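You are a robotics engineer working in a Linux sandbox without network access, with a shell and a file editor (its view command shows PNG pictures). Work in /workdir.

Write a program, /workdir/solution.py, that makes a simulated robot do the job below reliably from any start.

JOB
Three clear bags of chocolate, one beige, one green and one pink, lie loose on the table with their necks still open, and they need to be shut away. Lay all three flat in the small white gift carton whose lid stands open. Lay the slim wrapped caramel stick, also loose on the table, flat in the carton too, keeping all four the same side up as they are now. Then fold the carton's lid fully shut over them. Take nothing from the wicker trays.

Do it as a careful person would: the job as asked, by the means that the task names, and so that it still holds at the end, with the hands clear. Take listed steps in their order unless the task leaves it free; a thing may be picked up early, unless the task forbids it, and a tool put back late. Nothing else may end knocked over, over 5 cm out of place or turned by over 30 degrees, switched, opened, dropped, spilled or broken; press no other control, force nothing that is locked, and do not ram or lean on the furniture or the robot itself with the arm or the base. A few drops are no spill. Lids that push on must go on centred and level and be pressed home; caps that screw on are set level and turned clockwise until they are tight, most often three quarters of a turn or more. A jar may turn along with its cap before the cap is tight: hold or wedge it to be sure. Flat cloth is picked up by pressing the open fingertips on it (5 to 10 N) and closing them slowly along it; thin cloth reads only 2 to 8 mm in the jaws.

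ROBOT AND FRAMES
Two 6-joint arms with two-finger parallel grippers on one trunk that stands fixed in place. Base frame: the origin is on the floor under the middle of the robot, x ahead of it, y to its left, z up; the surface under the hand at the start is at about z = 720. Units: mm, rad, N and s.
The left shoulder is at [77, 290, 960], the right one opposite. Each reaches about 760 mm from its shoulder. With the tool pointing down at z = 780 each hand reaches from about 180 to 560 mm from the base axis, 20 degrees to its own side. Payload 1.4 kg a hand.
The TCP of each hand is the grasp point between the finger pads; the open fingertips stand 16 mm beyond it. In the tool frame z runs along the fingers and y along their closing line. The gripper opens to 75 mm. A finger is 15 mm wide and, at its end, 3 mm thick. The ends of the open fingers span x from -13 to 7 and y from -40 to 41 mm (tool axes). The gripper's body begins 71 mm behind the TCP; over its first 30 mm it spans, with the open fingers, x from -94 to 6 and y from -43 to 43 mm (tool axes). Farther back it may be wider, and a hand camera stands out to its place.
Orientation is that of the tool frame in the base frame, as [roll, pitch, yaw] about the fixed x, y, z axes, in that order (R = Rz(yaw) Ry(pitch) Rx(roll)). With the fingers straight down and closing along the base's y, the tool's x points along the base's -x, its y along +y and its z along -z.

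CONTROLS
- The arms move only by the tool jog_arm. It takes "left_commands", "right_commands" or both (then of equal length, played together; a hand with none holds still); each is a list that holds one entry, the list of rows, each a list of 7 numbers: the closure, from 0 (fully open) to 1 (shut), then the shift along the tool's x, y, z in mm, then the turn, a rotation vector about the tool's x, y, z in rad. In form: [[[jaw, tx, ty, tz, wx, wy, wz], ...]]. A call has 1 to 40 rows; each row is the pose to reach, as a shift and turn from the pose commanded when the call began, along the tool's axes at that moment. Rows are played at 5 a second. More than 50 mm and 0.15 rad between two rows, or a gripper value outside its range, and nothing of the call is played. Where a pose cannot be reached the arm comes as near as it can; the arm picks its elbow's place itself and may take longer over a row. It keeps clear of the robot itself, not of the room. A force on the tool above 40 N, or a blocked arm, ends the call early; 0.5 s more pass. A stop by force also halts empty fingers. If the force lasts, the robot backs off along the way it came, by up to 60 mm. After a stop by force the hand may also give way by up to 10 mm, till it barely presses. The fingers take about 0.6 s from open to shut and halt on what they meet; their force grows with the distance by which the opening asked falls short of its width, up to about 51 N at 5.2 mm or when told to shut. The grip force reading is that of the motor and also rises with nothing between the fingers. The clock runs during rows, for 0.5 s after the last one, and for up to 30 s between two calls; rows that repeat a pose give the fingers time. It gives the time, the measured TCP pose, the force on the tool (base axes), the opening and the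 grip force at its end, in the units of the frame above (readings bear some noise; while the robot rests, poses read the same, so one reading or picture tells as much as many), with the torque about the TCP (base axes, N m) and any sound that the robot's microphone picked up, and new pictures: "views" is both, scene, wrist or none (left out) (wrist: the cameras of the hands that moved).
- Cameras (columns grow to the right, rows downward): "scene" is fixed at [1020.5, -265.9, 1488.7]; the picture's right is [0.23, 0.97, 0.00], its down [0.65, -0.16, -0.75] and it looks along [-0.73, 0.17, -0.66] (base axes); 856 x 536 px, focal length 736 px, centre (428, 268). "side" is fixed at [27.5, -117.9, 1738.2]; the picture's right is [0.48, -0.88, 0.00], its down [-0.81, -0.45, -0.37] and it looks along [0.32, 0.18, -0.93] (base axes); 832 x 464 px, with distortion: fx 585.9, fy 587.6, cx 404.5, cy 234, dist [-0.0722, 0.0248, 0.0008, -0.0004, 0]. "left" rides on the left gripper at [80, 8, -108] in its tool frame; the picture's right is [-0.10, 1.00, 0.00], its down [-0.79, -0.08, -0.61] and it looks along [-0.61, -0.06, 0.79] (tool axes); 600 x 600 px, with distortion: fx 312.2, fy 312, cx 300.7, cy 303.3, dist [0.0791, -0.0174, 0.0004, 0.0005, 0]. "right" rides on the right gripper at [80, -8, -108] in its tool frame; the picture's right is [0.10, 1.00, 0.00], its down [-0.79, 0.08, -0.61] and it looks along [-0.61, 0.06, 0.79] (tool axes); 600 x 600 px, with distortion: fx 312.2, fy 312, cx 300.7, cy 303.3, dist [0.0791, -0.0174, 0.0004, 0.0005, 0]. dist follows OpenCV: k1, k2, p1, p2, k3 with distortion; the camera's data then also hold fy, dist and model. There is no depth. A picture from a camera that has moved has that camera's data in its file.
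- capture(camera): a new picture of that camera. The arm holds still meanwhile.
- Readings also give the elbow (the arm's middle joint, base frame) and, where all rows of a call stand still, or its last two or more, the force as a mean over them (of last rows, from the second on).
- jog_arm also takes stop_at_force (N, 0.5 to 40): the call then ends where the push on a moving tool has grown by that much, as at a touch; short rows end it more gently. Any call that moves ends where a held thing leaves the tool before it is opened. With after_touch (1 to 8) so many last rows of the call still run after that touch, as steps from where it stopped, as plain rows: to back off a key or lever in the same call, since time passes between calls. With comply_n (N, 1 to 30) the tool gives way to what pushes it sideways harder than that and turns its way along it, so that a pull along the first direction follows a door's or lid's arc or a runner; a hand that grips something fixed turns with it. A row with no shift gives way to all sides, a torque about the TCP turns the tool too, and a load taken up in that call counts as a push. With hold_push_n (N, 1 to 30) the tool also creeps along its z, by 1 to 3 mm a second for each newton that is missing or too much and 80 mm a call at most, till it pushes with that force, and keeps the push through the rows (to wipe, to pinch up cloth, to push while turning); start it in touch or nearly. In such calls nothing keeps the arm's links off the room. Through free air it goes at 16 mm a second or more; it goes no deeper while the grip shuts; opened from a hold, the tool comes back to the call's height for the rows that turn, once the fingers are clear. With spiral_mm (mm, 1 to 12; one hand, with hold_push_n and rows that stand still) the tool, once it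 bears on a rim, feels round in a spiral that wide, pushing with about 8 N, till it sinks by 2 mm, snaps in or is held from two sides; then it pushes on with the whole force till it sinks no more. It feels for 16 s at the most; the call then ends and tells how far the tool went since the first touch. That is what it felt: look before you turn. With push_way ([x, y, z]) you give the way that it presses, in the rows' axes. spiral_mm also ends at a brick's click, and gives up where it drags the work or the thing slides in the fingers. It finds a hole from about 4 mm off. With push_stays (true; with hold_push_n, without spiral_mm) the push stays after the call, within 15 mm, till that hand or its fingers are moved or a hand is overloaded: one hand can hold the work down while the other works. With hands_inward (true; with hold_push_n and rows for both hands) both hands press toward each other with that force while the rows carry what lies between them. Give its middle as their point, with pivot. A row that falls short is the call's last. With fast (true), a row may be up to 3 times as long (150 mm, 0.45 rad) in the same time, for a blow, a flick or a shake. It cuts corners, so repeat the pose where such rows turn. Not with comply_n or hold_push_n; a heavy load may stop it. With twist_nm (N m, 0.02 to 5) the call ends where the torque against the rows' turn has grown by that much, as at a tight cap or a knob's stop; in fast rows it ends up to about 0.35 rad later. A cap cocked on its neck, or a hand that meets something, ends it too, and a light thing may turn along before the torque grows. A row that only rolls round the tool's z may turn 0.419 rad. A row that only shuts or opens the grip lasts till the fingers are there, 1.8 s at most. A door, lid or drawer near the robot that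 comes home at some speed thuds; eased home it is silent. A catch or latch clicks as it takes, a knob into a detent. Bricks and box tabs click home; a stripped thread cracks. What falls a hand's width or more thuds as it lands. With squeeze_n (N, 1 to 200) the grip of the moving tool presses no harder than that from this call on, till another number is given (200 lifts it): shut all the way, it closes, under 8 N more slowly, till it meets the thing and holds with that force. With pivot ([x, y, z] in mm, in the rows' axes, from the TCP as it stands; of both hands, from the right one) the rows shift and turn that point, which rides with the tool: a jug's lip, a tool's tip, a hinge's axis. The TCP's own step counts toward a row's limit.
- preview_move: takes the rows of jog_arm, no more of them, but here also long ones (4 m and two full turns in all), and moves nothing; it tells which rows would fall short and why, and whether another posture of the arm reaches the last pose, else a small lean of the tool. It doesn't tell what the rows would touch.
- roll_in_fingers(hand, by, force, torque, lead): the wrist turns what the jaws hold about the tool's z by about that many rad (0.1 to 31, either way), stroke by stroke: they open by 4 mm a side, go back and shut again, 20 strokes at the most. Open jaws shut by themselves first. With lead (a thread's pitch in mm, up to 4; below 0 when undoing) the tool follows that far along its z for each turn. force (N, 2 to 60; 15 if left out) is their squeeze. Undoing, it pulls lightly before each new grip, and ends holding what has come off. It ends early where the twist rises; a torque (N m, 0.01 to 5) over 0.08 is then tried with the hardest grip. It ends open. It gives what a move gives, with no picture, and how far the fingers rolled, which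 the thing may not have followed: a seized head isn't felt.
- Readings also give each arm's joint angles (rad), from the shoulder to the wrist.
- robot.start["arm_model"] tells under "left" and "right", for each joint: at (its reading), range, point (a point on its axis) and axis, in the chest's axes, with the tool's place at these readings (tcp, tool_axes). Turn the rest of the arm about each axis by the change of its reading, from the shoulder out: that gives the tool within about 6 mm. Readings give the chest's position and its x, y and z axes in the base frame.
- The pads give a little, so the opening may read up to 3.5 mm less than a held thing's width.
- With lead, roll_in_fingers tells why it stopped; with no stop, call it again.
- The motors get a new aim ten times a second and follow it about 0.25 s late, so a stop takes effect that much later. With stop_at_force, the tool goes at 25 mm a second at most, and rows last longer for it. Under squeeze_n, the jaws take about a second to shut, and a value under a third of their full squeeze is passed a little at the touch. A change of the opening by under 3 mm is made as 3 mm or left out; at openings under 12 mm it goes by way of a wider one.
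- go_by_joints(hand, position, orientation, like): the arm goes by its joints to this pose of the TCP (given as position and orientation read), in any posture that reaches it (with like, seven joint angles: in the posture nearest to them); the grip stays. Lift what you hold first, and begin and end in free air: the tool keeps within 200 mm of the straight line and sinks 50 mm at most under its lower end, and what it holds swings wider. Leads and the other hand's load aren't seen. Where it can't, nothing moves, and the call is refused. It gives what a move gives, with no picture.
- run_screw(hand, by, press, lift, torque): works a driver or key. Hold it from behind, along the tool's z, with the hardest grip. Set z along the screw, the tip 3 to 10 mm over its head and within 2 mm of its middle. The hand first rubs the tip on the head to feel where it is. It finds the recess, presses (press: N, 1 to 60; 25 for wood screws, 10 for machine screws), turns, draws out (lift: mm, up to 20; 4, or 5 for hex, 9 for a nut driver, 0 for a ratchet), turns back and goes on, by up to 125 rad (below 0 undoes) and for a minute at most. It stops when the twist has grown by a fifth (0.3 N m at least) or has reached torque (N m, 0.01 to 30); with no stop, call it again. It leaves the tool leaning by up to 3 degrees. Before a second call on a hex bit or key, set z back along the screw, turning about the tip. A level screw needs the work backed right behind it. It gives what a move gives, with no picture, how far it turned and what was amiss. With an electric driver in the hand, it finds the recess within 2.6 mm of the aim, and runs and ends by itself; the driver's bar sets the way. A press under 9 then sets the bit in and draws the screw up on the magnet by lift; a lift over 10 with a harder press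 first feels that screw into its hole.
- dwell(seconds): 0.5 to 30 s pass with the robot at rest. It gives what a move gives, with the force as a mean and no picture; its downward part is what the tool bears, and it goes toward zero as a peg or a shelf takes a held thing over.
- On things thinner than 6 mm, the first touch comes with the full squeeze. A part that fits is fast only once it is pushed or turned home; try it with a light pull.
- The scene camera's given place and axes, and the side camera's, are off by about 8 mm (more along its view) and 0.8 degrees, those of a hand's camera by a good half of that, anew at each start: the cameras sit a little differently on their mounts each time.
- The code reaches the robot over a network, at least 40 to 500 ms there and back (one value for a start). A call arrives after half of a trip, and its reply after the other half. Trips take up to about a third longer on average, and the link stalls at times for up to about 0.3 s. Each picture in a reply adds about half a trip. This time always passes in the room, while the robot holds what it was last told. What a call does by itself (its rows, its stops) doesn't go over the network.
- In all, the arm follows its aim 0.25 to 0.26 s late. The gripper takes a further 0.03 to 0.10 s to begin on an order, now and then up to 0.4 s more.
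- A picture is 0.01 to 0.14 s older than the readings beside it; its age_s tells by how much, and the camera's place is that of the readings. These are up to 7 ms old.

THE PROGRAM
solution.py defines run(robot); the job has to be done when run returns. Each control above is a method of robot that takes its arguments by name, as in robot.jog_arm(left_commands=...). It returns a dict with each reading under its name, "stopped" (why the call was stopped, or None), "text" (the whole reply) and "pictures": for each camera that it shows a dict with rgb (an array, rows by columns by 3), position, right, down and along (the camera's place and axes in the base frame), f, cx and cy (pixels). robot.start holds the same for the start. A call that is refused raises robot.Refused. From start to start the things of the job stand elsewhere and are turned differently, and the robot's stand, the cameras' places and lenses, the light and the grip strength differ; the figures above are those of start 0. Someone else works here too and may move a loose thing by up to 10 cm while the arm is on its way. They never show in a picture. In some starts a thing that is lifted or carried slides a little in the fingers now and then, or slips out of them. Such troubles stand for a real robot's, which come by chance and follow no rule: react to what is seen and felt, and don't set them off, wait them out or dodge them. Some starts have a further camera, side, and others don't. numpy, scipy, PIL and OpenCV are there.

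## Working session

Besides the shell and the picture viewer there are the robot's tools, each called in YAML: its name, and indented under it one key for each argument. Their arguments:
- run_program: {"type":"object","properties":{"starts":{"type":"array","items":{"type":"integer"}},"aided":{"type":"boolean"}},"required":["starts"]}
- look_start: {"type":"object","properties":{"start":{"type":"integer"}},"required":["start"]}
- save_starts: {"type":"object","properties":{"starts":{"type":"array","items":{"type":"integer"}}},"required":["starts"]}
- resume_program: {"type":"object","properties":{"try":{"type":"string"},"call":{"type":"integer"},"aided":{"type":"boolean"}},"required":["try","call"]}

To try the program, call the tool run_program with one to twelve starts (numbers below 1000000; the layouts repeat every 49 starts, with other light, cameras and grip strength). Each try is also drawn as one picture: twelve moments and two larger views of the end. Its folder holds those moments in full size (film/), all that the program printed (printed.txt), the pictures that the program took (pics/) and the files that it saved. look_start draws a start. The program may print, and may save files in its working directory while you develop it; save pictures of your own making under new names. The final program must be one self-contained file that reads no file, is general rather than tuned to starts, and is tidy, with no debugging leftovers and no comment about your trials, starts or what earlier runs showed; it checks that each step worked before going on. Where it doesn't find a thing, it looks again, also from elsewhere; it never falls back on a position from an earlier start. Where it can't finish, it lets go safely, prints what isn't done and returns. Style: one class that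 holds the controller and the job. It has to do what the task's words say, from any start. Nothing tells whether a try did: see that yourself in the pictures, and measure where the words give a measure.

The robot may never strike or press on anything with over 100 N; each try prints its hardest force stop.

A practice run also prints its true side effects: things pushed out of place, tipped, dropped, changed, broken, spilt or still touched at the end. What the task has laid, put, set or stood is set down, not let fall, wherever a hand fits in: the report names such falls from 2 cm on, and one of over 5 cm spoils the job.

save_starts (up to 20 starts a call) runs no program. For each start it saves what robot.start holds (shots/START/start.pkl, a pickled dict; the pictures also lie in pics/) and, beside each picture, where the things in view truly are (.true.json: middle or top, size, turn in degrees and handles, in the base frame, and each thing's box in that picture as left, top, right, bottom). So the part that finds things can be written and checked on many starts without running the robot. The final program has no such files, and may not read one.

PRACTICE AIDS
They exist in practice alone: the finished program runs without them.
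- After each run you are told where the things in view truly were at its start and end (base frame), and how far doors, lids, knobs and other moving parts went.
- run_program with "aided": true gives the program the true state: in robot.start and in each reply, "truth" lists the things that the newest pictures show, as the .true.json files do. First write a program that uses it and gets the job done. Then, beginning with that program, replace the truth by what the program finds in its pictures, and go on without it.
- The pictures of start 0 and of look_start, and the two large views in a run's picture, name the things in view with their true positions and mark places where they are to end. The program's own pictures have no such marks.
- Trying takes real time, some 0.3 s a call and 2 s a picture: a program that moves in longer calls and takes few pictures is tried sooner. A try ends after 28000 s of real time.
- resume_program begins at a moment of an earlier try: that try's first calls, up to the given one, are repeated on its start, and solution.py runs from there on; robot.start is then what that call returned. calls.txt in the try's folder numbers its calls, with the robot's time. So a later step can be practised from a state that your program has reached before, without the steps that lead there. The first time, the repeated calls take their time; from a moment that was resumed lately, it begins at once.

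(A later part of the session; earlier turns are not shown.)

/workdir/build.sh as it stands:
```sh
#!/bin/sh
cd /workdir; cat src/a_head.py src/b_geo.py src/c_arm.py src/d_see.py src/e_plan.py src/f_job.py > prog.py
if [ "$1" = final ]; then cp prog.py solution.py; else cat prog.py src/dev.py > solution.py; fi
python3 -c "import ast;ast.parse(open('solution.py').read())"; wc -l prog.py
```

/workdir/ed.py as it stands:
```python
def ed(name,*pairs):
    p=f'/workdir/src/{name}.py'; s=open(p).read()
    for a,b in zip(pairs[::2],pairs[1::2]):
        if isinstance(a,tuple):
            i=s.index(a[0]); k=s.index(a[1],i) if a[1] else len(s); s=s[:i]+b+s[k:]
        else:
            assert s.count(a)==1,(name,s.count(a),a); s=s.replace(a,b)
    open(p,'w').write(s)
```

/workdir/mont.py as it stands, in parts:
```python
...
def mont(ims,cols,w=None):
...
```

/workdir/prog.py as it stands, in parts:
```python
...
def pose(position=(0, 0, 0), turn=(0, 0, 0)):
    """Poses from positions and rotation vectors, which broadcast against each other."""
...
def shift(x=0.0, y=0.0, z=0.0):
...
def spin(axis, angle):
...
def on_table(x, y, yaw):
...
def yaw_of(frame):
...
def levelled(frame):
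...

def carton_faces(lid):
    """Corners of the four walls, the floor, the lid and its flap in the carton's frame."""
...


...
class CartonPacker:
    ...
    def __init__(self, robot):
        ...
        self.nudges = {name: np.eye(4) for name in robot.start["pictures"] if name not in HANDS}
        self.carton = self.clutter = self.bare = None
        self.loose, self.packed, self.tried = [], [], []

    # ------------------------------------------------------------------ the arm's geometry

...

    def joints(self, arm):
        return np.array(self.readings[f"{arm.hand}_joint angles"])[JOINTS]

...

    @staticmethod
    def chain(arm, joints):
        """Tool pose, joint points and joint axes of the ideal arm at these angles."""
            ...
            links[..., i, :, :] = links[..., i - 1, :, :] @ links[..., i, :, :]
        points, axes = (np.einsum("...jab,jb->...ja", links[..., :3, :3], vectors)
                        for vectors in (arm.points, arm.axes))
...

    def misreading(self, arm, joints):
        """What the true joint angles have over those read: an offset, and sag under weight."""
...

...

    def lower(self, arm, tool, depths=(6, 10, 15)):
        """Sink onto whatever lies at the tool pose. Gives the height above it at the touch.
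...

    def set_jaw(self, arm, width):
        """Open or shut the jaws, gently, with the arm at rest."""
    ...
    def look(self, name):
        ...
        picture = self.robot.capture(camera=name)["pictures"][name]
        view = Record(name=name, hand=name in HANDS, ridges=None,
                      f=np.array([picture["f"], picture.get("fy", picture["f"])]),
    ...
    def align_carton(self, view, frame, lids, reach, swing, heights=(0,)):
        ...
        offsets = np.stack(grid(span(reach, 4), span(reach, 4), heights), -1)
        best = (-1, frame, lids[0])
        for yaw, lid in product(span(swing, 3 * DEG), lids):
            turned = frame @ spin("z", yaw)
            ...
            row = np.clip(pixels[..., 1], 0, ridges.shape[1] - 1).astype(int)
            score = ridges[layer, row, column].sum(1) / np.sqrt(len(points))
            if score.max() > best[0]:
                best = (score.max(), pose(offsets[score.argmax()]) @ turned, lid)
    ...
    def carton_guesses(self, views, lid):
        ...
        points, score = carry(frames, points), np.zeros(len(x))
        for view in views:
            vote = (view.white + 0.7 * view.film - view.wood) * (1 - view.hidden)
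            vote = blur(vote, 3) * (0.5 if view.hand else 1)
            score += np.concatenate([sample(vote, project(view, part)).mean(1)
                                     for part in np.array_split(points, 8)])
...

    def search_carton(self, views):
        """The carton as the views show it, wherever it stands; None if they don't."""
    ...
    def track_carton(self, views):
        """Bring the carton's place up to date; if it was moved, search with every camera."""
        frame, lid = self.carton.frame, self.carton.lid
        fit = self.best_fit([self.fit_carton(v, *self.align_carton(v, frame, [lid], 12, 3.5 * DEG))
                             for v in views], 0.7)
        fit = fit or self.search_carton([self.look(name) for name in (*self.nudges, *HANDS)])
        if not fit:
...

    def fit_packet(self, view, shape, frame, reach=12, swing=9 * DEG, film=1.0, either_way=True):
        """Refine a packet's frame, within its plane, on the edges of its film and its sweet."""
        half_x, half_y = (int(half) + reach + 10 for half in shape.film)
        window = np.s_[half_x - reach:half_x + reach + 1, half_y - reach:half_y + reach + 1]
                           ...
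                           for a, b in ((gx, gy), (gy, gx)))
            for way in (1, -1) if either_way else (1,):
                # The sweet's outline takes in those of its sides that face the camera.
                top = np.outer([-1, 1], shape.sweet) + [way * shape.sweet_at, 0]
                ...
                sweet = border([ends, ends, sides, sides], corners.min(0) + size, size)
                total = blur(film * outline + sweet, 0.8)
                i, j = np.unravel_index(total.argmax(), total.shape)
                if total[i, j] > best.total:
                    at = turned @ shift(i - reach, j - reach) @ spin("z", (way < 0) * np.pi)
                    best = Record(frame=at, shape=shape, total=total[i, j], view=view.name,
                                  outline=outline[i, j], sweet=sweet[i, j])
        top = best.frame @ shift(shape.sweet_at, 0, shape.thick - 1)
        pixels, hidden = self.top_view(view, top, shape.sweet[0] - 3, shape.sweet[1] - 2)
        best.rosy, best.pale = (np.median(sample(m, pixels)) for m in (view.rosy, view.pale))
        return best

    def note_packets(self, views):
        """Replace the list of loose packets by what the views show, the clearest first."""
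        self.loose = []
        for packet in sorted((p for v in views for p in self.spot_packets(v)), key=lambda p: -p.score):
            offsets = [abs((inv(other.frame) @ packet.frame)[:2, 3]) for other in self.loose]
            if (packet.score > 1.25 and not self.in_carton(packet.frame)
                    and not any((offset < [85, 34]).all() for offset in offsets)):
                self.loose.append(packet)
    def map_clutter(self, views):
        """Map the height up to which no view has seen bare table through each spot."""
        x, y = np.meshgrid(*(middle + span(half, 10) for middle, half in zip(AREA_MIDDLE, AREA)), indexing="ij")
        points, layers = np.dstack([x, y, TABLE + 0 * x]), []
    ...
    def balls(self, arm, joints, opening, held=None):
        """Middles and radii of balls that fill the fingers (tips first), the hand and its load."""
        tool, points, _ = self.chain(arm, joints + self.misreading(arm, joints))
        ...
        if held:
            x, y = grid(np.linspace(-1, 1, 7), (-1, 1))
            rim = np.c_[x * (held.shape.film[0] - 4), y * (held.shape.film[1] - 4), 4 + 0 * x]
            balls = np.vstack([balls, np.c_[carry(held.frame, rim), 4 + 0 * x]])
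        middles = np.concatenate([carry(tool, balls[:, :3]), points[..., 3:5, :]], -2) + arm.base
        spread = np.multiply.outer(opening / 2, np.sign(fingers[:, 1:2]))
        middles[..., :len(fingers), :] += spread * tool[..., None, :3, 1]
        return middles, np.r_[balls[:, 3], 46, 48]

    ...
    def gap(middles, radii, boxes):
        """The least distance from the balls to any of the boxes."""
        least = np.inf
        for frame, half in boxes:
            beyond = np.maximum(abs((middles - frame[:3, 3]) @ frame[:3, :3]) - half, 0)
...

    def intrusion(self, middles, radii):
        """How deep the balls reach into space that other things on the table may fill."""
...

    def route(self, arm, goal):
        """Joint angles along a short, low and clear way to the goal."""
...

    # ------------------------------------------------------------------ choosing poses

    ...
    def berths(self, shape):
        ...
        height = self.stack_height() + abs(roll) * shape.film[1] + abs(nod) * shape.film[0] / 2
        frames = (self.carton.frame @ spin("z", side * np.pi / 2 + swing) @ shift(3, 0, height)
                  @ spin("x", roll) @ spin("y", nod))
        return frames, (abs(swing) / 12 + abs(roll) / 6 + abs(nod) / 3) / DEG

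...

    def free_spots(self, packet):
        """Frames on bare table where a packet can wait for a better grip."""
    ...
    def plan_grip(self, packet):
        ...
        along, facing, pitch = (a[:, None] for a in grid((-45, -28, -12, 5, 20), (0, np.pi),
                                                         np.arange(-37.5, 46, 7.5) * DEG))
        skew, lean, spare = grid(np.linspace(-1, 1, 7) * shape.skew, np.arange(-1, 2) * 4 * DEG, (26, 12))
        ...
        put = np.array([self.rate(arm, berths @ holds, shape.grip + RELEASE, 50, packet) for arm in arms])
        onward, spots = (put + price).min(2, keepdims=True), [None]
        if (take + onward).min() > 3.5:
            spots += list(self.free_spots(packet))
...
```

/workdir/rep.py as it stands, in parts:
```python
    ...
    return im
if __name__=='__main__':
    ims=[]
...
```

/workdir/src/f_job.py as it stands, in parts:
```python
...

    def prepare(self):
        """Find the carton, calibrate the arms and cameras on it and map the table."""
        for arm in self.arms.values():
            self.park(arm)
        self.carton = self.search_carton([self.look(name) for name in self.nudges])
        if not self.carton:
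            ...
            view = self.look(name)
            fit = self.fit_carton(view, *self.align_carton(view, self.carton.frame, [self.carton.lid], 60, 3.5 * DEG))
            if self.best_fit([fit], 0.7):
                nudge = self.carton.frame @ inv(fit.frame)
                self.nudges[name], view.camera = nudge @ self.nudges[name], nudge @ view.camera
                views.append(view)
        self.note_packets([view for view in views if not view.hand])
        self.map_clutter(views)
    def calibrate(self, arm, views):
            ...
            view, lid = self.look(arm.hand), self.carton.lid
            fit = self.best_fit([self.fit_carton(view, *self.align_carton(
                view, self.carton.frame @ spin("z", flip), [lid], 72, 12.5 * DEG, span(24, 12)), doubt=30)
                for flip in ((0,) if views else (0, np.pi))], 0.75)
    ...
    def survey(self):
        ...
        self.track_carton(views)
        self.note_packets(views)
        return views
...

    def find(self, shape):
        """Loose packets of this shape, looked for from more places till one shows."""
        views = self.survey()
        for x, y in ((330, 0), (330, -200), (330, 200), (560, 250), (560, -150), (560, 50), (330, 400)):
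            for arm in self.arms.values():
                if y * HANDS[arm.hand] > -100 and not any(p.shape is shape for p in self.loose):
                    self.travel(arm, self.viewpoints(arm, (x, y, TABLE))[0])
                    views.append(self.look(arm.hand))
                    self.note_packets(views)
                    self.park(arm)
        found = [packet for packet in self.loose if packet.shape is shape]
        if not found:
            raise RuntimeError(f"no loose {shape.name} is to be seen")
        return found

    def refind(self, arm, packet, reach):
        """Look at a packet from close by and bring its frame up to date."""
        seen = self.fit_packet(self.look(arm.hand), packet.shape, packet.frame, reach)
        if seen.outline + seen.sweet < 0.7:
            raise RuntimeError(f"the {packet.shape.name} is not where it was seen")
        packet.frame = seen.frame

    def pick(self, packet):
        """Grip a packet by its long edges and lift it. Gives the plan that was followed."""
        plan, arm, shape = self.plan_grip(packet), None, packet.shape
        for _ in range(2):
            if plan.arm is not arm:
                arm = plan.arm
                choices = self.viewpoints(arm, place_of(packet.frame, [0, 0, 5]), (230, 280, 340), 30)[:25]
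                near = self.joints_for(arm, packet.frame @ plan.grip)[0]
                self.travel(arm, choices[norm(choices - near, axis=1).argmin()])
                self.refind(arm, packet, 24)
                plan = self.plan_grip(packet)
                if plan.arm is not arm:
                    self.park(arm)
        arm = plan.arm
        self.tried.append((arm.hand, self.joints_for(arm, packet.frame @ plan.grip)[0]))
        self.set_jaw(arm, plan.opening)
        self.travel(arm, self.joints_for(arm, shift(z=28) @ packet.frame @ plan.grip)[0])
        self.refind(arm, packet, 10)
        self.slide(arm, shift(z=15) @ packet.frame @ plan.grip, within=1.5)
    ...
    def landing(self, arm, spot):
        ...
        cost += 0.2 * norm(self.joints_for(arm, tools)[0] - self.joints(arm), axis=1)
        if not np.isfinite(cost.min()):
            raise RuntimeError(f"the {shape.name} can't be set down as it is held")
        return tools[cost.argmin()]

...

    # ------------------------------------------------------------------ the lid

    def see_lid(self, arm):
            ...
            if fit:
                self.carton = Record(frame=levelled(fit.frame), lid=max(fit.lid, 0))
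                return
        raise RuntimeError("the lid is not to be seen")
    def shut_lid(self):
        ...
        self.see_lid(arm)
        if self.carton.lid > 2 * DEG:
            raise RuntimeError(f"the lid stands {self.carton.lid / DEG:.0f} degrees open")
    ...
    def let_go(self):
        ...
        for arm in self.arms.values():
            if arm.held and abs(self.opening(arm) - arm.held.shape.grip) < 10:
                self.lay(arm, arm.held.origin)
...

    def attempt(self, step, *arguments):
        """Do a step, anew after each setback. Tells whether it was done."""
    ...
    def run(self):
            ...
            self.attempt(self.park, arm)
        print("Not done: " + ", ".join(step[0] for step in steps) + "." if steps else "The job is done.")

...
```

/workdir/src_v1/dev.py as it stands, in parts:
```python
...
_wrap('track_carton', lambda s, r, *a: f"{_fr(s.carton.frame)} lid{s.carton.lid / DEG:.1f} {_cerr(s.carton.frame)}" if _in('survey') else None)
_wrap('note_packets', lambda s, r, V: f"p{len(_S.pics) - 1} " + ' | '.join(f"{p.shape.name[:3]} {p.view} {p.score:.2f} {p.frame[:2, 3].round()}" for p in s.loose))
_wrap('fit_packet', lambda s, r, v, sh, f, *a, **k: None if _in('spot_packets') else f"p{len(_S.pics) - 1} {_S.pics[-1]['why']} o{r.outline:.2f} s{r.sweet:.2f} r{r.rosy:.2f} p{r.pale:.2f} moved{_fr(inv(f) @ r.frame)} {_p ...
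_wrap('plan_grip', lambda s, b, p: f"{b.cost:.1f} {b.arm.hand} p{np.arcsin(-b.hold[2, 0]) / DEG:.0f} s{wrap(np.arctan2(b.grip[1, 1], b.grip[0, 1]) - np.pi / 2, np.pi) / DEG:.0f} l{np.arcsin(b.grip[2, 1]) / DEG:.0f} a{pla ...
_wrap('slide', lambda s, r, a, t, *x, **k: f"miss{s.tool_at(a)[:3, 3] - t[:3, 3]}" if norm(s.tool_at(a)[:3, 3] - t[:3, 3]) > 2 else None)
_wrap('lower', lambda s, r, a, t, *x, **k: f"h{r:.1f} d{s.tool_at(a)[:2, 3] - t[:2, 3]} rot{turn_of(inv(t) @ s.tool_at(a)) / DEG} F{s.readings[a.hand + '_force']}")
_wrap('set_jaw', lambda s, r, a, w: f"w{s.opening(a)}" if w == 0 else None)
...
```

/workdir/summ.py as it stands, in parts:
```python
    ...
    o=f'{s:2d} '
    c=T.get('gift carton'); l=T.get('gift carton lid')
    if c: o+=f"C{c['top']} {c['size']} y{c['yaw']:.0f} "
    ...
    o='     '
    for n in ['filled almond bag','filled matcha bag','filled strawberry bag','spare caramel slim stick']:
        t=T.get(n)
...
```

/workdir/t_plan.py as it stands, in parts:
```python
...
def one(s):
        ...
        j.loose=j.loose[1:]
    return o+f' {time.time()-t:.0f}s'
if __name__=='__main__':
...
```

View /workdir/v/a.png

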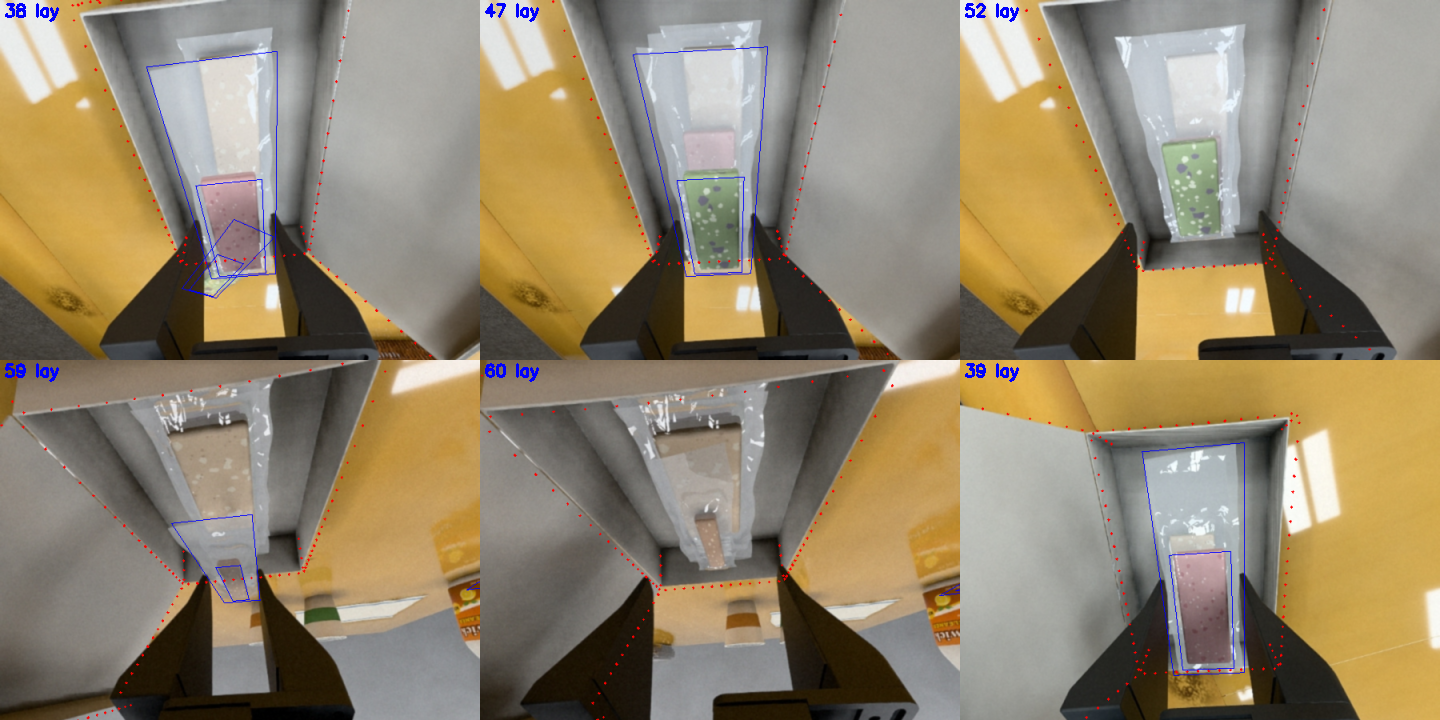

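```bash
cd /workdir && python3 - <<'E'
from ed import ed
ed('c_arm','self.carton = self.clutter = self.bare = None','self.carton = self.clutter = self.stray = None',
'self.loose, self.packed, self.tried = [], [], []\n','self.loose, self.packed, self.tried = [], [], []\n        self.random = np.random.default_rng(0)\n',
('    def lower(','    def set_jaw'),'''    def lower(self, arm, tool, depths=(8, 14, 20)):
        """Sink onto whatever lies at the tool pose. Gives the height above it that was reached.

        The joints are soft, so an aim some mm too deep presses lightly and leaves the tool short
        of it. The push stays till the next move.
        """
        for depth in depths:
            goal = self.joints_for(arm, shift(z=-depth) @ tool)[0]
            self.follow(arm, [goal], 6)
            height = self.tool_at(arm)[2, 3] - tool[2, 3]
            if height + depth > 5.5:
                arm.lead += goal - self.joints(arm)
                break
        return height

    def ease(self, arm):
        """Take back the arm's push without moving it."""
        self.follow(arm, [self.joints(arm)], 6)

''')
ed('d_see',
"            score = ridges[layer, row, column].sum(1) / np.sqrt(len(points))\n","            score = ridges[layer, row, column].sum(1) / np.sqrt(len(points)) * likely\n",
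"        best = (-1, frame, lids[0])\n","        likely, best = 1 - 0.04 * (norm(offsets, axis=1) / reach) ** 2, (-1, frame, lids[0])\n",
('    def search_carton','    @staticmethod\n    def best_fit'),'''    def match_carton(self, views, frame, lids, reach=12, swing=3.5 * DEG):
        """Each view's fit of the carton near a frame; of several lid angles, the best is refined."""
        hinge = 2 * DEG if len(lids) > 1 else 1e-4
        return [self.fit_carton(view, *self.align_carton(view, frame, lids, reach, swing), 3, hinge)
                for view in views]

    def search_carton(self, views):
        """The carton as the views show it, wherever it stands; None if they don't."""
        lid, fits = self.carton.lid if self.carton else LID_OPEN, []
        for guess in self.carton_guesses(views, lid):
            fits += self.match_carton(views, guess, [lid], 40, 21.5 * DEG)
            if any(fit.met > 100 and fit.share > 0.88 for fit in fits):
                break
        if self.carton and not self.best_fit(fits, 0.85):
            for near in (self.carton, self.best_fit(fits, 0) or self.carton):
                fits += self.match_carton(views, near.frame, np.arange(60, 125, 4) * DEG, 24, 9.5 * DEG)
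        return self.best_fit(fits, 0.6)

''',
('        frame, lid = self.carton.frame, self.carton.lid\n        fit = self.best_fit','        fit = fit or self.search'),
'        fit = self.best_fit(self.match_carton(views, self.carton.frame, [self.carton.lid]), 0.7)\n',
('    def fit_packet','        half_x, half_y = (int'),'''    def fit_packet(self, view, shape, frame, reach=12, swing=9 * DEG, film=1.0, rosy=None):
        """Refine a packet's frame, within its plane, on the edges of its film and its sweet.

        With the sweet's colour given as rosy, that very packet is meant, and that way round.
        """
''',
"            for way in (1, -1) if either_way else (1,):\n","""            alike = 0 * hidden if rosy is None else ramp(abs(sample(view.rosy, pixels) - rosy), 0.14, 0.05)
            alike = cv2.blur(alike, (2 * int(shape.sweet[1]) + 1, 2 * int(shape.sweet[0]) + 1))
            for way in (1, -1) if rosy is None else (1,):
""",
"                total = blur(film * outline + sweet, 0.8)\n","""                colour = np.roll(alike, -way * shape.sweet_at, 0)[window]
                total = blur(film * outline + sweet + 0.6 * colour, 0.8)
""",
("                    best = Record(frame=at","    def note_packets"),'''                    best = Record(frame=at, shape=shape, total=total[i, j],
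                                  outline=outline[i, j], sweet=sweet[i, j], colour=colour[i, j])
        top = best.frame @ shift(shape.sweet_at, 0, shape.thick - 1)
        pixels = self.top_view(view, top, shape.sweet[0] - 3, shape.sweet[1] - 2)[0]
        best.rosy = np.median(sample(view.rosy, pixels)) if rosy is None else rosy
        return best

''',
"            if (packet.score > 1.25 and not self.in_carton(packet.frame)\n","            near = min(apart(packet.frame, pose(arm.points[0])) for arm in self.arms.values()) < 720\n            if (packet.score > 1.25 and near and not self.in_carton(packet.frame)\n",
('        x, y = np.meshgrid(*(middle + span(half, 10)',None),'''        x, y = np.meshgrid(span(AREA[0], 10), span(AREA[1], 10), indexing="ij")
        points = np.dstack([x, y, 0 * x]) + [*AREA_MIDDLE, TABLE]
        filled = np.ones((13, *x.shape), bool)
        for view in views:
            wood = view.wood * (1 - view.hidden) * ramp(abs(view.rosy), 0.14, 0.09)
            wood = cv2.erode(blur(wood, 1.5), np.ones((3, 3)))
            for level, layer in enumerate(filled):
                layer &= sample(wood, project(view, points + [0, 0, 20 * level])) < 0.8
        table = np.zeros(x.shape, np.uint8)
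        cover(table, np.argwhere(cv2.erode(np.uint8(~filled[0]), np.ones((7, 7))))[:, ::-1])
        known = [(p.frame, (*p.shape.film, 1)) for p in self.loose]
        known.append((self.carton.frame @ shift(30), (HALF_WIDTH + 30, HALF_LENGTH, 1)))
        height = 20.0 * np.cumprod(filled, 0).sum(0) * (self.gap(points[..., None, :], 20, known) > 0)
        self.clutter = np.maximum(cv2.dilate(height * table, np.ones((3, 3))), table == 0)
''',
'"""Map the height up to which no view has seen bare table through each spot."""','"""Map the height up to which no view has seen bare table through each spot; 1 is off the table."""')
ed('e_plan',
"        middles = np.concatenate([carry(tool, balls[:, :3]), points[..., 3:5, :]], -2) + arm.base\n",
"        wrist = [[0.3, 0.7, 0], [0, 1, 0], [0, 0, 1]] @ points[..., 2:5, :]\n        middles = np.concatenate([carry(tool, balls[:, :3]), wrist], -2) + arm.base\n",
'np.r_[balls[:, 3], 46, 48]','np.r_[balls[:, 3], 34, 46, 48]',
'the fingers (tips first), the hand and its load.','the fingers (tips first), hand, load and wrist.',
('    def route','    # ------------------------------------------------------------------ choosing'),'''    def toll(self, arm, ways):
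        """Cost of ways through five postures each, and by how much each comes too near to something."""
        joints = np.concatenate([np.linspace(ways[:, i], ways[:, i + 1], count, axis=1)
                                 for i, count in enumerate((9, 15, 15, 9))], 1)
        middles, radii = self.balls(arm, joints, self.opening(arm), arm.held)
        boxes = self.obstacles(arm) + [(pose(), (2000, 2000, TABLE))]
        gap = self.gap(middles, radii, boxes + (self.carton_boxes(self.carton.lid) if self.carton else []))
        steps = norm(np.diff(middles[:, :, [0, -1]], axis=1), axis=-1).mean(-1)
        gone = np.pad(steps, ((0, 0), (1, 0))).cumsum(1)
        wanted = np.minimum(gap[:, :1] - 2 + gone / 12, gap[:, -1:] - 2 + (gone[:, -1:] - gone) / 12)
        lack = np.maximum(np.minimum(wanted, 22) - gap, 0)
        return (gone[:, -1] + 30 * lack.max(1) + 60 * lack.mean(1) + 5 * np.maximum(30 - gap, 0).mean(1)
                + 20 * np.maximum(steps - 30, 0).max(1) + 8 * self.intrusion(middles, radii).max(1)), lack.max(1)

    def route(self, arm, goal):
        """Joint angles along a short, low and clear way to the goal: a plain one, bent if need be."""
        start = self.joints(arm)
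        rise, fall, x, y = grid((0, 45, 100, 160), (0, 45, 100, 160), span(110, 110), span(110, 110))
        first = self.joints_for(arm, shift(z=rise) @ self.tool_at(arm, start))[0]
        last = self.joints_for(arm, shift(z=fall) @ self.tool_at(arm, goal))[0]
        middle = self.joints_for(arm, shift(x, y) @ self.tool_at(arm, (first + last) / 2))[0]
        ways = np.stack(np.broadcast_arrays(start, first, middle, last, goal), 1)
        for spread in (0.35, 0.3, 0.2, 0.2, 0.12, 0.12, 0.06, 0.06):
            cost, lack = self.toll(arm, ways)
            order = np.argsort(cost)
            ways = ways[np.tile(order[:6], 20)]
            if lack[order[0]] < 4:
                break
            bent = ways[6:, 1:4] + self.random.normal(0, spread, (114, 3, 6)) * self.random.random((114, 3, 1))
            ways[6:, 1:4] = np.clip(bent, *arm.limits)
            ways = ways[(self.joints_for(arm, self.tool_at(arm, ways[:, 1:4]))[1].min(1) > 0.02)
                        | (np.arange(120) < 6)]
        if lack[order[0]] > 14:
            raise RuntimeError(f"the {arm.hand} arm has no clear way")
        return ways[0, 1:]

''',
"        frames = (self.carton.frame @ spin(\"z\", side * np.pi / 2 + swing) @ shift(3, 0, height)\n                  @ spin(\"x\", roll) @ spin(\"y\", nod))\n",
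"""        across = 0.6 * np.clip(self.packed[-1].frame[0, 3], -20, 20) if self.packed else 0
        frames = (self.carton.frame @ shift(across) @ spin("z", side * np.pi / 2 + swing)
                  @ shift(3, 0, height) @ spin("x", roll) @ spin("y", nod))
""",
"np.arange(-37.5, 46, 7.5)","np.arange(-45, 46, 7.5)",
'        if not np.isfinite(cost.min()):\n            raise RuntimeError(f"no grip brings the {shape.name} to the carton")\n','',
"        onward, spots = (put + price).min(2, keepdims=True), [None]\n        if (take + onward).min() > 3.5:","        onward, spots = (put + price).min(2, keepdims=True), [None]\n        if (take + onward).min() > take.min() + 3.5:",
"def free_spots(self, packet):","def free_spots(self, packet=None):")
ed('f_job',
"            fit = self.fit_carton(view, *self.align_carton(view, self.carton.frame, [self.carton.lid], 60, 3.5 * DEG))\n            if self.best_fit([fit], 0.7):\n",
"            fit = self.best_fit(self.match_carton([view], self.carton.frame, [self.carton.lid], 60), 0.7)\n            if fit:\n",
"self.note_packets([view for view in views if not view.hand])","self.note_packets(views)",
('    def find(','    # ------------------------------------------------------------------ the lid'),'''    def find(self, shape):
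        """The loose packet of this shape that is best taken next, looked for till one shows."""
        def doubt(packet):
            return 20 * ramp(packet.score, 1.8, 1.25)

        def found():
            return [packet for packet in self.loose if packet.shape is shape]

        views = self.survey()
        for x, y in ((330, 0), (330, -200), (330, 200), (560, 250), (560, -150), (560, 50), (330, 400)):
            for arm in self.arms.values():
                if y * HANDS[arm.hand] > -100 and not any(doubt(packet) < 12 for packet in found()):
                    self.travel(arm, self.viewpoints(arm, (x, y, TABLE))[0])
                    views.append(self.look(arm.hand))
                    self.note_packets(views)
                    self.park(arm)
        if not found():
            raise RuntimeError(f"no loose {shape.name} is to be seen")
        return min(found(), key=lambda packet: self.plan_grip(packet).cost + doubt(packet))

    def find_stray(self):
        """Look for the packet that slipped or was laid askew, which may lie in or on the carton."""
        self.survey()
        stray, frame = self.stray, levelled(self.stray.frame)
        for goal in self.viewpoints(stray.arm, place_of(frame, [0, 0, 25]), (230, 280), 30)[:21:7]:
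            self.travel(stray.arm, goal)
            view = self.look(stray.arm.hand)

            def best(frames, reach, swing):
                return max((self.fit_packet(view, stray.shape, guess, reach, swing, 0.3, stray.rosy)
                            for guess in frames), key=lambda fit: fit.total)

            rough = levelled(best(shift(z=np.arange(0, 40, 12)) @ frame, 50, 40 * DEG).frame)
            height, nod = grid(np.arange(0, 41, 4), np.arange(-2, 3) * 12 * DEG)
            frames = (shift(z=height) @ rough @ spin("y", nod))[height >= 45 * abs(nod)]
            packet = best(frames, 10, 5 * DEG)
            if packet.sweet > 0.55 and packet.colour > 0.5:
                stray.frame = packet.frame
                self.loose = [other for other in self.loose if apart(other.frame, packet.frame) > 30]
                return packet
        self.stray = None
        raise RuntimeError(f"the {stray.shape.name} is not where it was lost")

    def refind(self, arm, packet, reach):
        """Look at a packet from close by and bring its frame and colour up to date."""
        film, rosy = (0.3, packet.rosy) if self.stray else (1.0, None)
        seen = self.fit_packet(self.look(arm.hand), packet.shape, packet.frame, reach, film=film, rosy=rosy)
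        if seen.total < 0.7:
            raise RuntimeError(f"the {packet.shape.name} is not where it was seen")
        packet.frame, packet.rosy = seen.frame, seen.rosy

    def approach(self, packet):
        """Bring the hand that is to take a packet near it. Gives the plan for the grip."""
        plan, arm = self.plan_grip(packet), None
        for _ in range(2):
            if plan.arm is not arm and np.isfinite(plan.cost):
                arm = plan.arm
                choices = self.viewpoints(arm, place_of(packet.frame, [0, 0, 5]), (230, 280, 340), 30)[:25]
                near = self.joints_for(arm, packet.frame @ plan.grip)[0]
                self.make_way(arm)
                self.travel(arm, choices[norm(choices - near, axis=1).argmin()])
                self.refind(arm, packet, 24)
                plan = self.plan_grip(packet)
        if not np.isfinite(plan.cost):
            raise RuntimeError(f"no grip brings the {packet.shape.name} to the carton")
        self.make_way(plan.arm)
        return plan

    def pick(self, packet, plan):
        """Grip a packet by its long edges, with the fingertips on what it lies on, and lift it."""
        arm = plan.arm
        self.tried.append((arm.hand, self.joints_for(arm, packet.frame @ plan.grip)[0]))
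        self.set_jaw(arm, plan.opening)
        self.travel(arm, self.joints_for(arm, shift(z=30) @ packet.frame @ plan.grip)[0])
        self.refind(arm, packet, 14)
        self.slide(arm, shift(z=17) @ packet.frame @ plan.grip)
        if self.lower(arm, packet.frame @ plan.grip, (6,) if self.stray else (8, 14, 20)) > 11:
            raise RuntimeError(f"a finger has come down on something beside the {packet.shape.name}")
        self.set_jaw(arm, 0)
        self.ease(arm)
        if not self.holds(arm, packet.shape):
            raise RuntimeError(f"the {arm.hand} hand has missed the {packet.shape.name}")
        arm.held = Record(shape=packet.shape, rosy=packet.rosy, frame=inv(plan.hold), origin=packet.frame)
        self.loose, self.stray = [other for other in self.loose if other is not packet], None
        self.lift(arm, 35)
        self.check_hold(arm, self.look(arm.hand), 1.0)

    def holds(self, arm, shape):
        return -6 < self.opening(arm) - shape.grip < 10

    def check_hold(self, arm, view, film):
        """See that the packet is still in the fingers, and how it lies there now."""
        held, tool = arm.held, self.tool_at(arm)
        if not self.holds(arm, held.shape):
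            raise RuntimeError(f"the {held.shape.name} has slipped out of the {arm.hand} hand")
        squashed = Record(**vars(held.shape))
        squashed.film, squashed.sweet = np.array([squashed.film, squashed.sweet]) * [1, 0.9]
        seen = self.fit_packet(view, squashed, tool @ held.frame, 18, 15.5 * DEG, film, held.rosy)
        if seen.sweet < 0.35:
            raise RuntimeError(f"the {held.shape.name} lies askew in the {arm.hand} hand")
        held.frame = inv(tool) @ seen.frame

    def landing(self, arm, spots):
        """The tool pose that lays the held packet on one of the spots, or else on the stack."""
        shape = arm.held.shape
        frames, price = self.berths(shape) if spots is None else (spots, 0)
        tools = frames @ inv(arm.held.frame)
        cost = price + self.rate(arm, tools, shape.grip + RELEASE, 40)
        cost += 0.3 * norm(self.joints_for(arm, tools)[0] - self.joints(arm), axis=1)
        if not np.isfinite(cost.min()):
            raise RuntimeError(f"the {shape.name} can't be set down as it is held")
        return tools[cost.argmin()]

    def set_down(self, arm, tool, rise):
        """Come straight down by rise to the tool pose, let go at the touch and go up again."""
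        self.travel(arm, self.joints_for(arm, shift(z=rise) @ tool)[0])
        self.slide(arm, shift(z=rise - 4) @ tool)
        self.slide(arm, shift(z=12) @ tool)
        if not -13 < self.lower(arm, tool, (6, 12, 18)) < 10:
            raise RuntimeError(f"the {arm.held.shape.name} does not come to rest where it should")
        self.ease(arm)
        self.set_jaw(arm, self.opening(arm) + RELEASE)
        self.part_with(arm)
        self.lift(arm, rise + 10)
        self.set_jaw(arm, JAW)

    def part_with(self, arm):
        """Note that a hand is empty; a packet that it left by the carton is stray till it is seen."""
        held, arm.held = arm.held, None
        frame = self.tool_at(arm) @ held.frame
        box = (self.carton.frame, (HALF_WIDTH, HALF_LENGTH, 1000))
        if self.gap(carry(frame, outline_of(held.shape)), 20, [box]) < 0:
            self.stray = Record(arm=arm, shape=held.shape, rosy=held.rosy, frame=frame)

    def lay(self, arm):
        """Lay the held packet on the stack in the carton. Gives it as it is then seen."""
        held, level = arm.held, self.stack_height()
        tool = self.landing(arm, None)
        self.travel(arm, self.joints_for(arm, shift(*20 * tool[:2, 0], RIM + 24 - level) @ tool)[0])
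        view = self.look(arm.hand)
        self.check_hold(arm, view, 0.0)
        cover(view.hidden, project(view, carry(self.tool_at(arm) @ held.frame, outline_of(held.shape)[:10])))
        self.track_carton([view])
        self.set_down(arm, self.landing(arm, None), RIM + 16 - level)
        frame = shift(z=level) @ levelled(self.stray.frame)
        return self.fit_packet(self.look(arm.hand), held.shape, frame, 18, 15.5 * DEG, 0.0, held.rosy)

    def count_in(self, packet, across=16):
        """Count a packet as packed if it lies flat in the carton and this near its middle line."""
        frame = inv(self.carton.frame) @ packet.frame
        inside = (abs(carry(frame, outline_of(packet.shape))) < [HALF_WIDTH, HALF_LENGTH - 3, RIM + 2]).all()
        if not (inside and packet.sweet > 0.5 and abs(frame[0, 3]) < across):
            return False
        self.packed.append(Record(shape=packet.shape, frame=frame))
        self.stray, self.tried = None, []
        return True

    def pack(self, shape):
        """Bring one more packet into the carton, by way of the table if one grip won't do."""
        for _ in range(3):
            packet = self.find_stray() if self.stray else self.find(shape)
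            if self.stray and self.count_in(packet, 16 if self.plan_grip(packet).cost < 5 else HALF_WIDTH):
                return
            plan = self.approach(packet)
            self.pick(packet, plan)
            if plan.spot is not None:
                self.set_down(plan.arm, self.landing(plan.arm, plan.spot[None]), 28)
            elif self.count_in(self.lay(plan.arm)):
                return
        raise RuntimeError(f"the {shape.name} does not lie in the carton")

''',
("            fit = self.best_fit([self.fit_carton(view, *self.align_carton(\n                view, self.carton.frame, lids * DEG","            if fit:\n                self.carton = Record(frame=levelled(fit.frame), lid=max"),
"""            fit = self.best_fit([self.match_carton([view], self.carton.frame, lids * DEG, 40, 15.5 * DEG)[0]
                                 for lids in (np.arange(2), np.arange(4, 40, 4), np.arange(40, 125, 6))], 0.7)
""",
"self.carton.lid > 2 * DEG","self.carton.lid > 3 * DEG",
("            if arm.held and abs(self.opening","    def attempt"),'''            if arm.held and self.holds(arm, arm.held.shape):
                spots = np.concatenate([self.free_spots(), [arm.held.origin]])
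                self.set_down(arm, self.landing(arm, spots[spots[:, 2, 3] < TABLE + 1]), 28)
            elif arm.held:
                self.part_with(arm)
            if place_of(self.tool_at(arm), TIP)[2] < TABLE + RIM + 10:
                self.set_jaw(arm, max(arm.jaw, self.opening(arm) + RELEASE))
                self.lift(arm, 45)

''',
'    def prepare(self):','''    def make_way(self, arm=None):
        """Park every arm but this one."""
        for other in self.arms.values():
            if other is not arm:
                self.park(other)

    def prepare(self):''',
'''        for arm in self.arms.values():
            self.park(arm)
        self.carton = self.search''','''        self.make_way()
        self.carton = self.search''',
'''        for arm in self.arms.values():
            self.park(arm)
        views = [self.look''','''        self.make_way()
        views = [self.look''')
ed('b_geo','def carton_faces','''def outline_of(shape):
    """Points in pairs just inside a packet's long edges, from its foot to its neck."""
    x, y = grid(np.linspace(-1, 1, 7), (-1, 1))
    return np.c_[x * (shape.film[0] - 4), y * (shape.film[1] - 4), 4 + 0 * x]


def carton_faces''')
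ed('e_plan',("            x, y = grid(np.linspace(-1, 1, 7)","        wrist = "),"            balls = np.vstack([balls, np.insert(carry(held.frame, outline_of(held.shape)), 3, 4, axis=1)])\n")
ed('d_see',"view = Record(name=name, hand=name in HANDS, ridges=None,","view = Record(name=name, hand=name in HANDS, ridges=None, packets=None,",
"        for packet in sorted((p for v in views for p in self.spot_packets(v)), key=lambda p: -p.score):\n",
"        for view in views:\n            view.packets = view.packets or self.spot_packets(view)\n        for packet in sorted((p for view in views for p in view.packets), key=lambda p: -p.score):\n")
ed('dev','{p.view} ','',"p{r.pale:.2f}","c{r.colour:.2f} t{r.total:.2f}","None if _in('spot_packets') else","None if _in('spot_packets') or _in('find_stray') else",
"_wrap('plan_grip', lambda s, b, p: f","_wrap('find_stray', lambda s, r: f\"p{len(_S.pics) - 1} s{r.sweet:.2f} c{r.colour:.2f} {_fr(inv(s.carton.frame) @ r.frame)} nod{np.arcsin(-r.frame[2, 0]) / DEG:.0f} {_perr(r.frame)}\")\n_wrap('count_in', lambda s, r, p, *a: f\"{r} {_fr(inv(s.carton.frame) @ p.frame)} carton {_cerr(s.carton.frame)}\")\n_wrap('plan_grip', lambda s, b, p: None if _in('find') else f",
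"lambda s, r, a, t, *x, **k: f\"h{r:.1f}","lambda s, r, a, t, *x, **k: f\"h{r:.1f}")
E
./build.sh; cat > dry.py <<'E'
from rep import *
from summ import truth
N={'filled almond bag':BAG,'filled matcha bag':BAG,'filled strawberry bag':BAG,'spare caramel slim stick':STICK}
class Dry(CartonPacker):
    def follow(s,a,W,pace):
        q=np.zeros(7); q[JOINTS]=W[-1]; s.readings[a.hand+'_joint angles']=q
    def lower(s,a,t,d=0): s.follow(a,[s.joints_for(a,t)[0]],0); return 0
    def set_jaw(s,a,w): a.jaw=w; s.readings[a.hand+'_width']=w or (s.cur.shape.grip if s.cur else 0)
    def look(s,n): return None
    def refind(s,*a): pass
    def check_hold(s,*a): pass
    def see_lid(s,a): s.travel(a,s.viewpoints(a,place_of(s.carton.frame,[0,0,RIM]))[0])
    def survey(s): s.make_way(); return []
    def toll(s,a,w):
        c,l=super().toll(a,w); s.nt+=1; s.lack=l[c.argmin()]; return c,l
    def route(s,a,g):
        s.nt=0; r=super().route(a,g); s.o+=f' [{s.nt}:{s.lack:.0f}]' if s.nt>3 else ''
        if a.held:
            z=max(place_of(s.tool_at(a,np.linspace(p,q,8)),TIP)[:,2].max() for p,q in zip(r,r[1:]))-TABLE; s.o+=f' ^{z:.0f}' if z>100 else ''
        return r
    def prepare(s):
        s.make_way()
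        for a in s.arms.values():
            c=s.viewpoints(a,place_of(s.carton.frame,[15,0,55])); s.travel(a,c[0]); s.park(a)
    def pick(s,p,b):
        s.cur=p; s.o+=f" |{b.cost:.1f}{b.arm.hand[0]}"+(f" p{np.arcsin(-b.hold[2,0])/DEG:.0f} s{wrap(np.arctan2(b.grip[1,1],b.grip[0,1])-np.pi/2,np.pi)/DEG:.0f}" if b.cost>2 else '')+('' if b.spot is None else ' RELAY'); super().pick(p,b)
    def part_with(s,a):
        f=s.tool_at(a)@a.held.frame; super().part_with(a)
        if not s.stray: s.loose.append(Record(frame=levelled(f),shape=s.cur.shape,score=2,rosy=0))
        s.cur=None
    def lay(s,a):
        h,level=a.held,s.stack_height(); tool=s.landing(a,None)
        s.travel(a,s.joints_for(a,shift(*20*tool[:2,0],RIM+24-level)@tool)[0]); s.set_down(a,s.landing(a,None),RIM+16-level)
        return Record(frame=shift(z=level)@levelled(s.stray.frame),shape=h.shape,sweet=1)
def setup(s,noise=0):
    d=pickle.load(open(f'shots/{s%100}/start.pkl','rb')); j=Dry(Record(start=d,Refused=KeyError,capture=lambda camera:d)); T=truth(s%100); g=T['gift carton']; gc=g.get('top',g.get('centre'))
    j.carton=Record(frame=on_table(*gc[:2],g['yaw']*DEG),lid=LID_OPEN); j.o=f'{s:2d}'; j.cur=None
    j.loose=[Record(frame=on_table(*T[n]['centre'][:2],(T[n]['yaw']+90)*DEG),shape=N[n],score=2,rosy=0) for n in N]
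    j.clutter=np.zeros((73,133)); j.clutter[:12]=1; j.clutter[:,:33]=120
    return j
def one(s):
    j=setup(s); t=time.time()
    def p(x): j.o+=' '+x
    globals()['print']=p; j.run(); return j.o.replace('The job is done.','ok')[:330]+f' {time.time()-t:.0f}s'
if __name__=='__main__':
    from multiprocessing import Pool
    print(*Pool(2).map(one,[int(a) for a in sys.argv[1:]] or range(30),1),sep='\n')
E
OMP_NUM_THREADS=1 OPENBLAS_NUM_THREADS=1 timeout 570 python3 dry.py
```

```text
1228 prog.py
```

```bash
cd /workdir && export OMP_NUM_THREADS=1 OPENBLAS_NUM_THREADS=1; timeout 400 python3 - <<'E'
import cProfile,pstats,dry,builtins
p=cProfile.Profile(); r=p.runcall(dry.one,1); builtins.print(r); pstats.Stats(p).sort_stats('cumtime').print_stats(22)
E
```

```text
The job is done.
 1 |0.0l |0.2r ^108 |1.0r ^108 |2.6l p45 s45 ^168 40s
         593161 function calls (593133 primitive calls) in 39.531 seconds

   Ordered by: cumulative time
   List reduced from 377 to 22 due to restriction <22>

   ncalls  tottime  percall  cumtime  percall filename:lineno(function)
        1    0.000    0.000   39.531   39.531 /workdir/dry.py:41(one)
        1    0.000    0.000   39.523   39.523 <string>:1216(run)
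        8    0.000    0.000   39.523    4.940 <string>:1205(attempt)
        4    0.000    0.000   37.430    9.358 <string>:1148(pack)
       70    0.235    0.003   34.412    0.492 <string>:790(rate)
       15    0.073    0.005   34.374    2.292 <string>:843(plan_grip)
        4    0.000    0.000   18.616    4.654 <string>:1042(approach)
        4    0.000    0.000   16.852    4.213 <string>:991(find)
     1114    9.262    0.008   16.513    0.015 <string>:258(chain)
       19    0.000    0.000   16.448    0.866 {built-in method builtins.min}
        7    0.000    0.000   16.448    2.350 <string>:1009(<lambda>)
      142   12.024    0.085   15.868    0.112 <string>:723(gap)
      715    0.553    0.001   13.002    0.018 <string>:269(misreading)
      105    1.091    0.010   11.570    0.110 <string>:693(balls)
      316    0.957    0.003   10.329    0.033 <string>:282(joints_for)
     3636   10.145    0.003   10.145    0.003 {built-in method numpy._core._multiarray_umath.c_einsum}
     3342    0.016    0.000    7.244    0.002 <string>:265(<genexpr>)
       44    0.000    0.000    4.235    0.096 <string>:347(travel)
       29    0.001    0.000    4.233    0.146 /workdir/dry.py:16(route)
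       29    0.003    0.000    4.224    0.146 <string>:759(route)
       29    0.003    0.000    4.070    0.140 /workdir/dry.py:14(toll)
```

```bash
cd /workdir && python3 - <<'E'
from ed import ed
ed('e_plan',('        least = np.inf\n','    def intrusion'),'''        points, least = np.ascontiguousarray(middles.reshape(-1, 3).T, np.float32), np.inf
        for frame, half in boxes:
            box = np.float32(np.c_[inv(frame)[:3], half])
            beyond = np.maximum(abs(box[:, :3] @ points + box[:, 3:4]) - box[:, 4:], 0)
            least = np.minimum(least, (beyond * beyond).sum(0))
        return (np.sqrt(least).reshape(middles.shape[:-1]) - radii).min(-1)

''','grid((0, 45, 100, 160), (0, 45, 100, 160),','grid((0, 35, 80, 150), (0, 25, 70, 140),')
ed('c_arm',('        points, axes = (np.einsum','    def misreading'),'''        lines = links[..., :3, :3] @ np.dstack([arm.points, arm.axes])
        return links[..., 5, :, :] @ arm.tool, lines[..., 0] + links[..., :3, 3], lines[..., 1]

''')
E
./build.sh; sed -i 's/^from rep import \*/from rep import *\nimport rep,builtins/; s/globals()\[.print.\]=p/rep.print=p/; s/    print(\*Pool(2).map(one,\(.*\),1),sep=.*/    for o in Pool(2).imap(one,\1): print(o,flush=True)/' dry.py; export OMP_NUM_THREADS=1 OPENBLAS_NUM_THREADS=1; timeout 570 python3 dry.py
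```

```text
1228 prog.py
 0 |0.0r ^203 |0.0l |0.0r ^203 |0.2l ok 29s
 1 |0.0l |0.2r |1.0r ^115 |2.6l p45 s45 ^203 ok 22s
 2 |0.0l |1.7r ^185 |2.0r ^203 |2.3l p45 s-30 ok 15s
 3 |0.0l ^115 |0.0l |0.2r |0.0l ok 27s
 4 |0.0r |0.0l |0.5r |0.0l Setback: no hand reaches round the lid. Setback: no hand reaches round the lid. Setback: no hand reaches round the lid. Setback: no hand reaches round the lid. Setback: no hand reaches round the lid. Not done: shutting the lid. 23s
 5 |0.0l |0.4r ^200 |1.8l ^203 |0.0l ok 28s
 6 |0.0l ^190 |0.4r |12.1r p23 s0 |0.0l ^133 ok 24s
 7 |0.4r ^115 |0.7r |3.4l p7 s0 RELAY |0.4r ^188 |3.4l p7 s0 RELAY |0.4r ^203 ok 26s
 8 |0.0l |0.6r ^194 |0.7r ^194 |1.5l ok 14s
 9 |0.0l |1.9r ^166 |12.0r p15 s0 |0.4l ok 20s
10 |0.4r |0.2l ^133 |1.2l |0.0l ok 23s
11 |0.0l |0.0l ^115 |0.7l [5:0] |0.4l ok 22s
12 |0.0r |0.0l ^115 |1.8r |0.1l ok 28s
13 |0.0l |0.0r |2.7r p38 s-30 ^284 |0.0l ok 30s
14 |0.0l |0.1r |1.4r |0.0l Setback: no hand reaches round the lid. Setback: no hand reaches round the lid. Setback: no hand reaches round the lid. Setback: no hand reaches round the lid. Setback: no hand reaches round the lid. Not done: shutting the lid. 24s
15 |0.0l |0.7l |0.9r |0.0l ok 22s
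16 |0.0l |0.4l ^203 |4.8r p7 s-20 ^193 |0.3l ok 23s
17 |0.0r |0.0l |0.4r |0.7l ok 27s
18 |0.1l |4.7r p0 s30 ^203 |13.5r p-38 s-30 RELAY [4:0] ^237 |0.0r |0.0l ok 38s
19 |0.0l |0.9r |0.0r |1.8l ok 27s
20 |0.2r ^203 |0.4l |5.7r p-30 s30 RELAY |0.0r ^203 |0.3l ok 30s
21 |0.0l |0.2r |0.3l |0.1l ok 26s
22 |0.0r |0.1l ^115 |1.0r |1.9l ok 23s
23 |0.5l ^211 |1.8l |2.5l p7 s0 ^185 |0.0l ok 17s
24 |0.0l |0.0r ^203 |1.7l ^133 |0.0l ok 26s
25 |0.2l |1.5l ^349 |2.4r p-7 s0 ^201 |0.2l ok 13s
26 |0.0l |0.4l ^203 |12.7r p38 s0 ^201 |3.4l p45 s45 ok 13s
27 |0.0l |1.1r |2.5r p38 s-20 ^232 |0.0l ok 22s
28 |0.4l [6:4] ^203 |3.7l p-7 s30 [4:1] |3.8l p-15 s-30 ^203 |0.0l ok 24s
29 |0.4l |0.5l ^185 |3.0r p7 s0 RELAY |0.0l |0.4l ^185 ok 20s
```

```bash
cd /workdir && python3 - <<'E'
from dry import *
o=[]
for s in range(30):
    j=setup(s); f=carry(j.carton.frame,carton_faces(LID_OPEN)[5]); o.append((f[2:,0].mean(),f'{s}: c{j.carton.frame[:2,3].round()} y{yaw_of(j.carton.frame)/DEG:.0f} top{f[2:,:2].round().ravel()}'))
print(*[b for a,b in sorted(o)[:9]],sep='\n')
ims=[cv2.resize(cv2.imread(glob.glob(f'shots/{s}/pics/*{c}.png')[0]),(600,376)) for s in (4,14) for c in ('scene',)]
cv2.imwrite('v/a.png',mont(ims,2))
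E
```

```text
4: c[300.  -4.] y-179 top[186.  75. 189. -86.]
14: c[307.  45.] y178 top[197. 129. 192. -32.]
3: c[327. 117.] y165 top[239. 224. 198.  68.]
19: c[349.  63.] y156 top[279. 182. 214.  35.]
13: c[314. -12.] y-127 top[ 182.  -53.  311. -150.]
17: c[357.  36.] y156 top[287. 155. 222.   8.]
11: c[333. 204.] y132 top[318. 341. 198. 234.]
21: c[291. 103.] y105 top[340. 232. 184. 191.]
12: c[366.  16.] y144 top[322. 147. 228.  17.]
```

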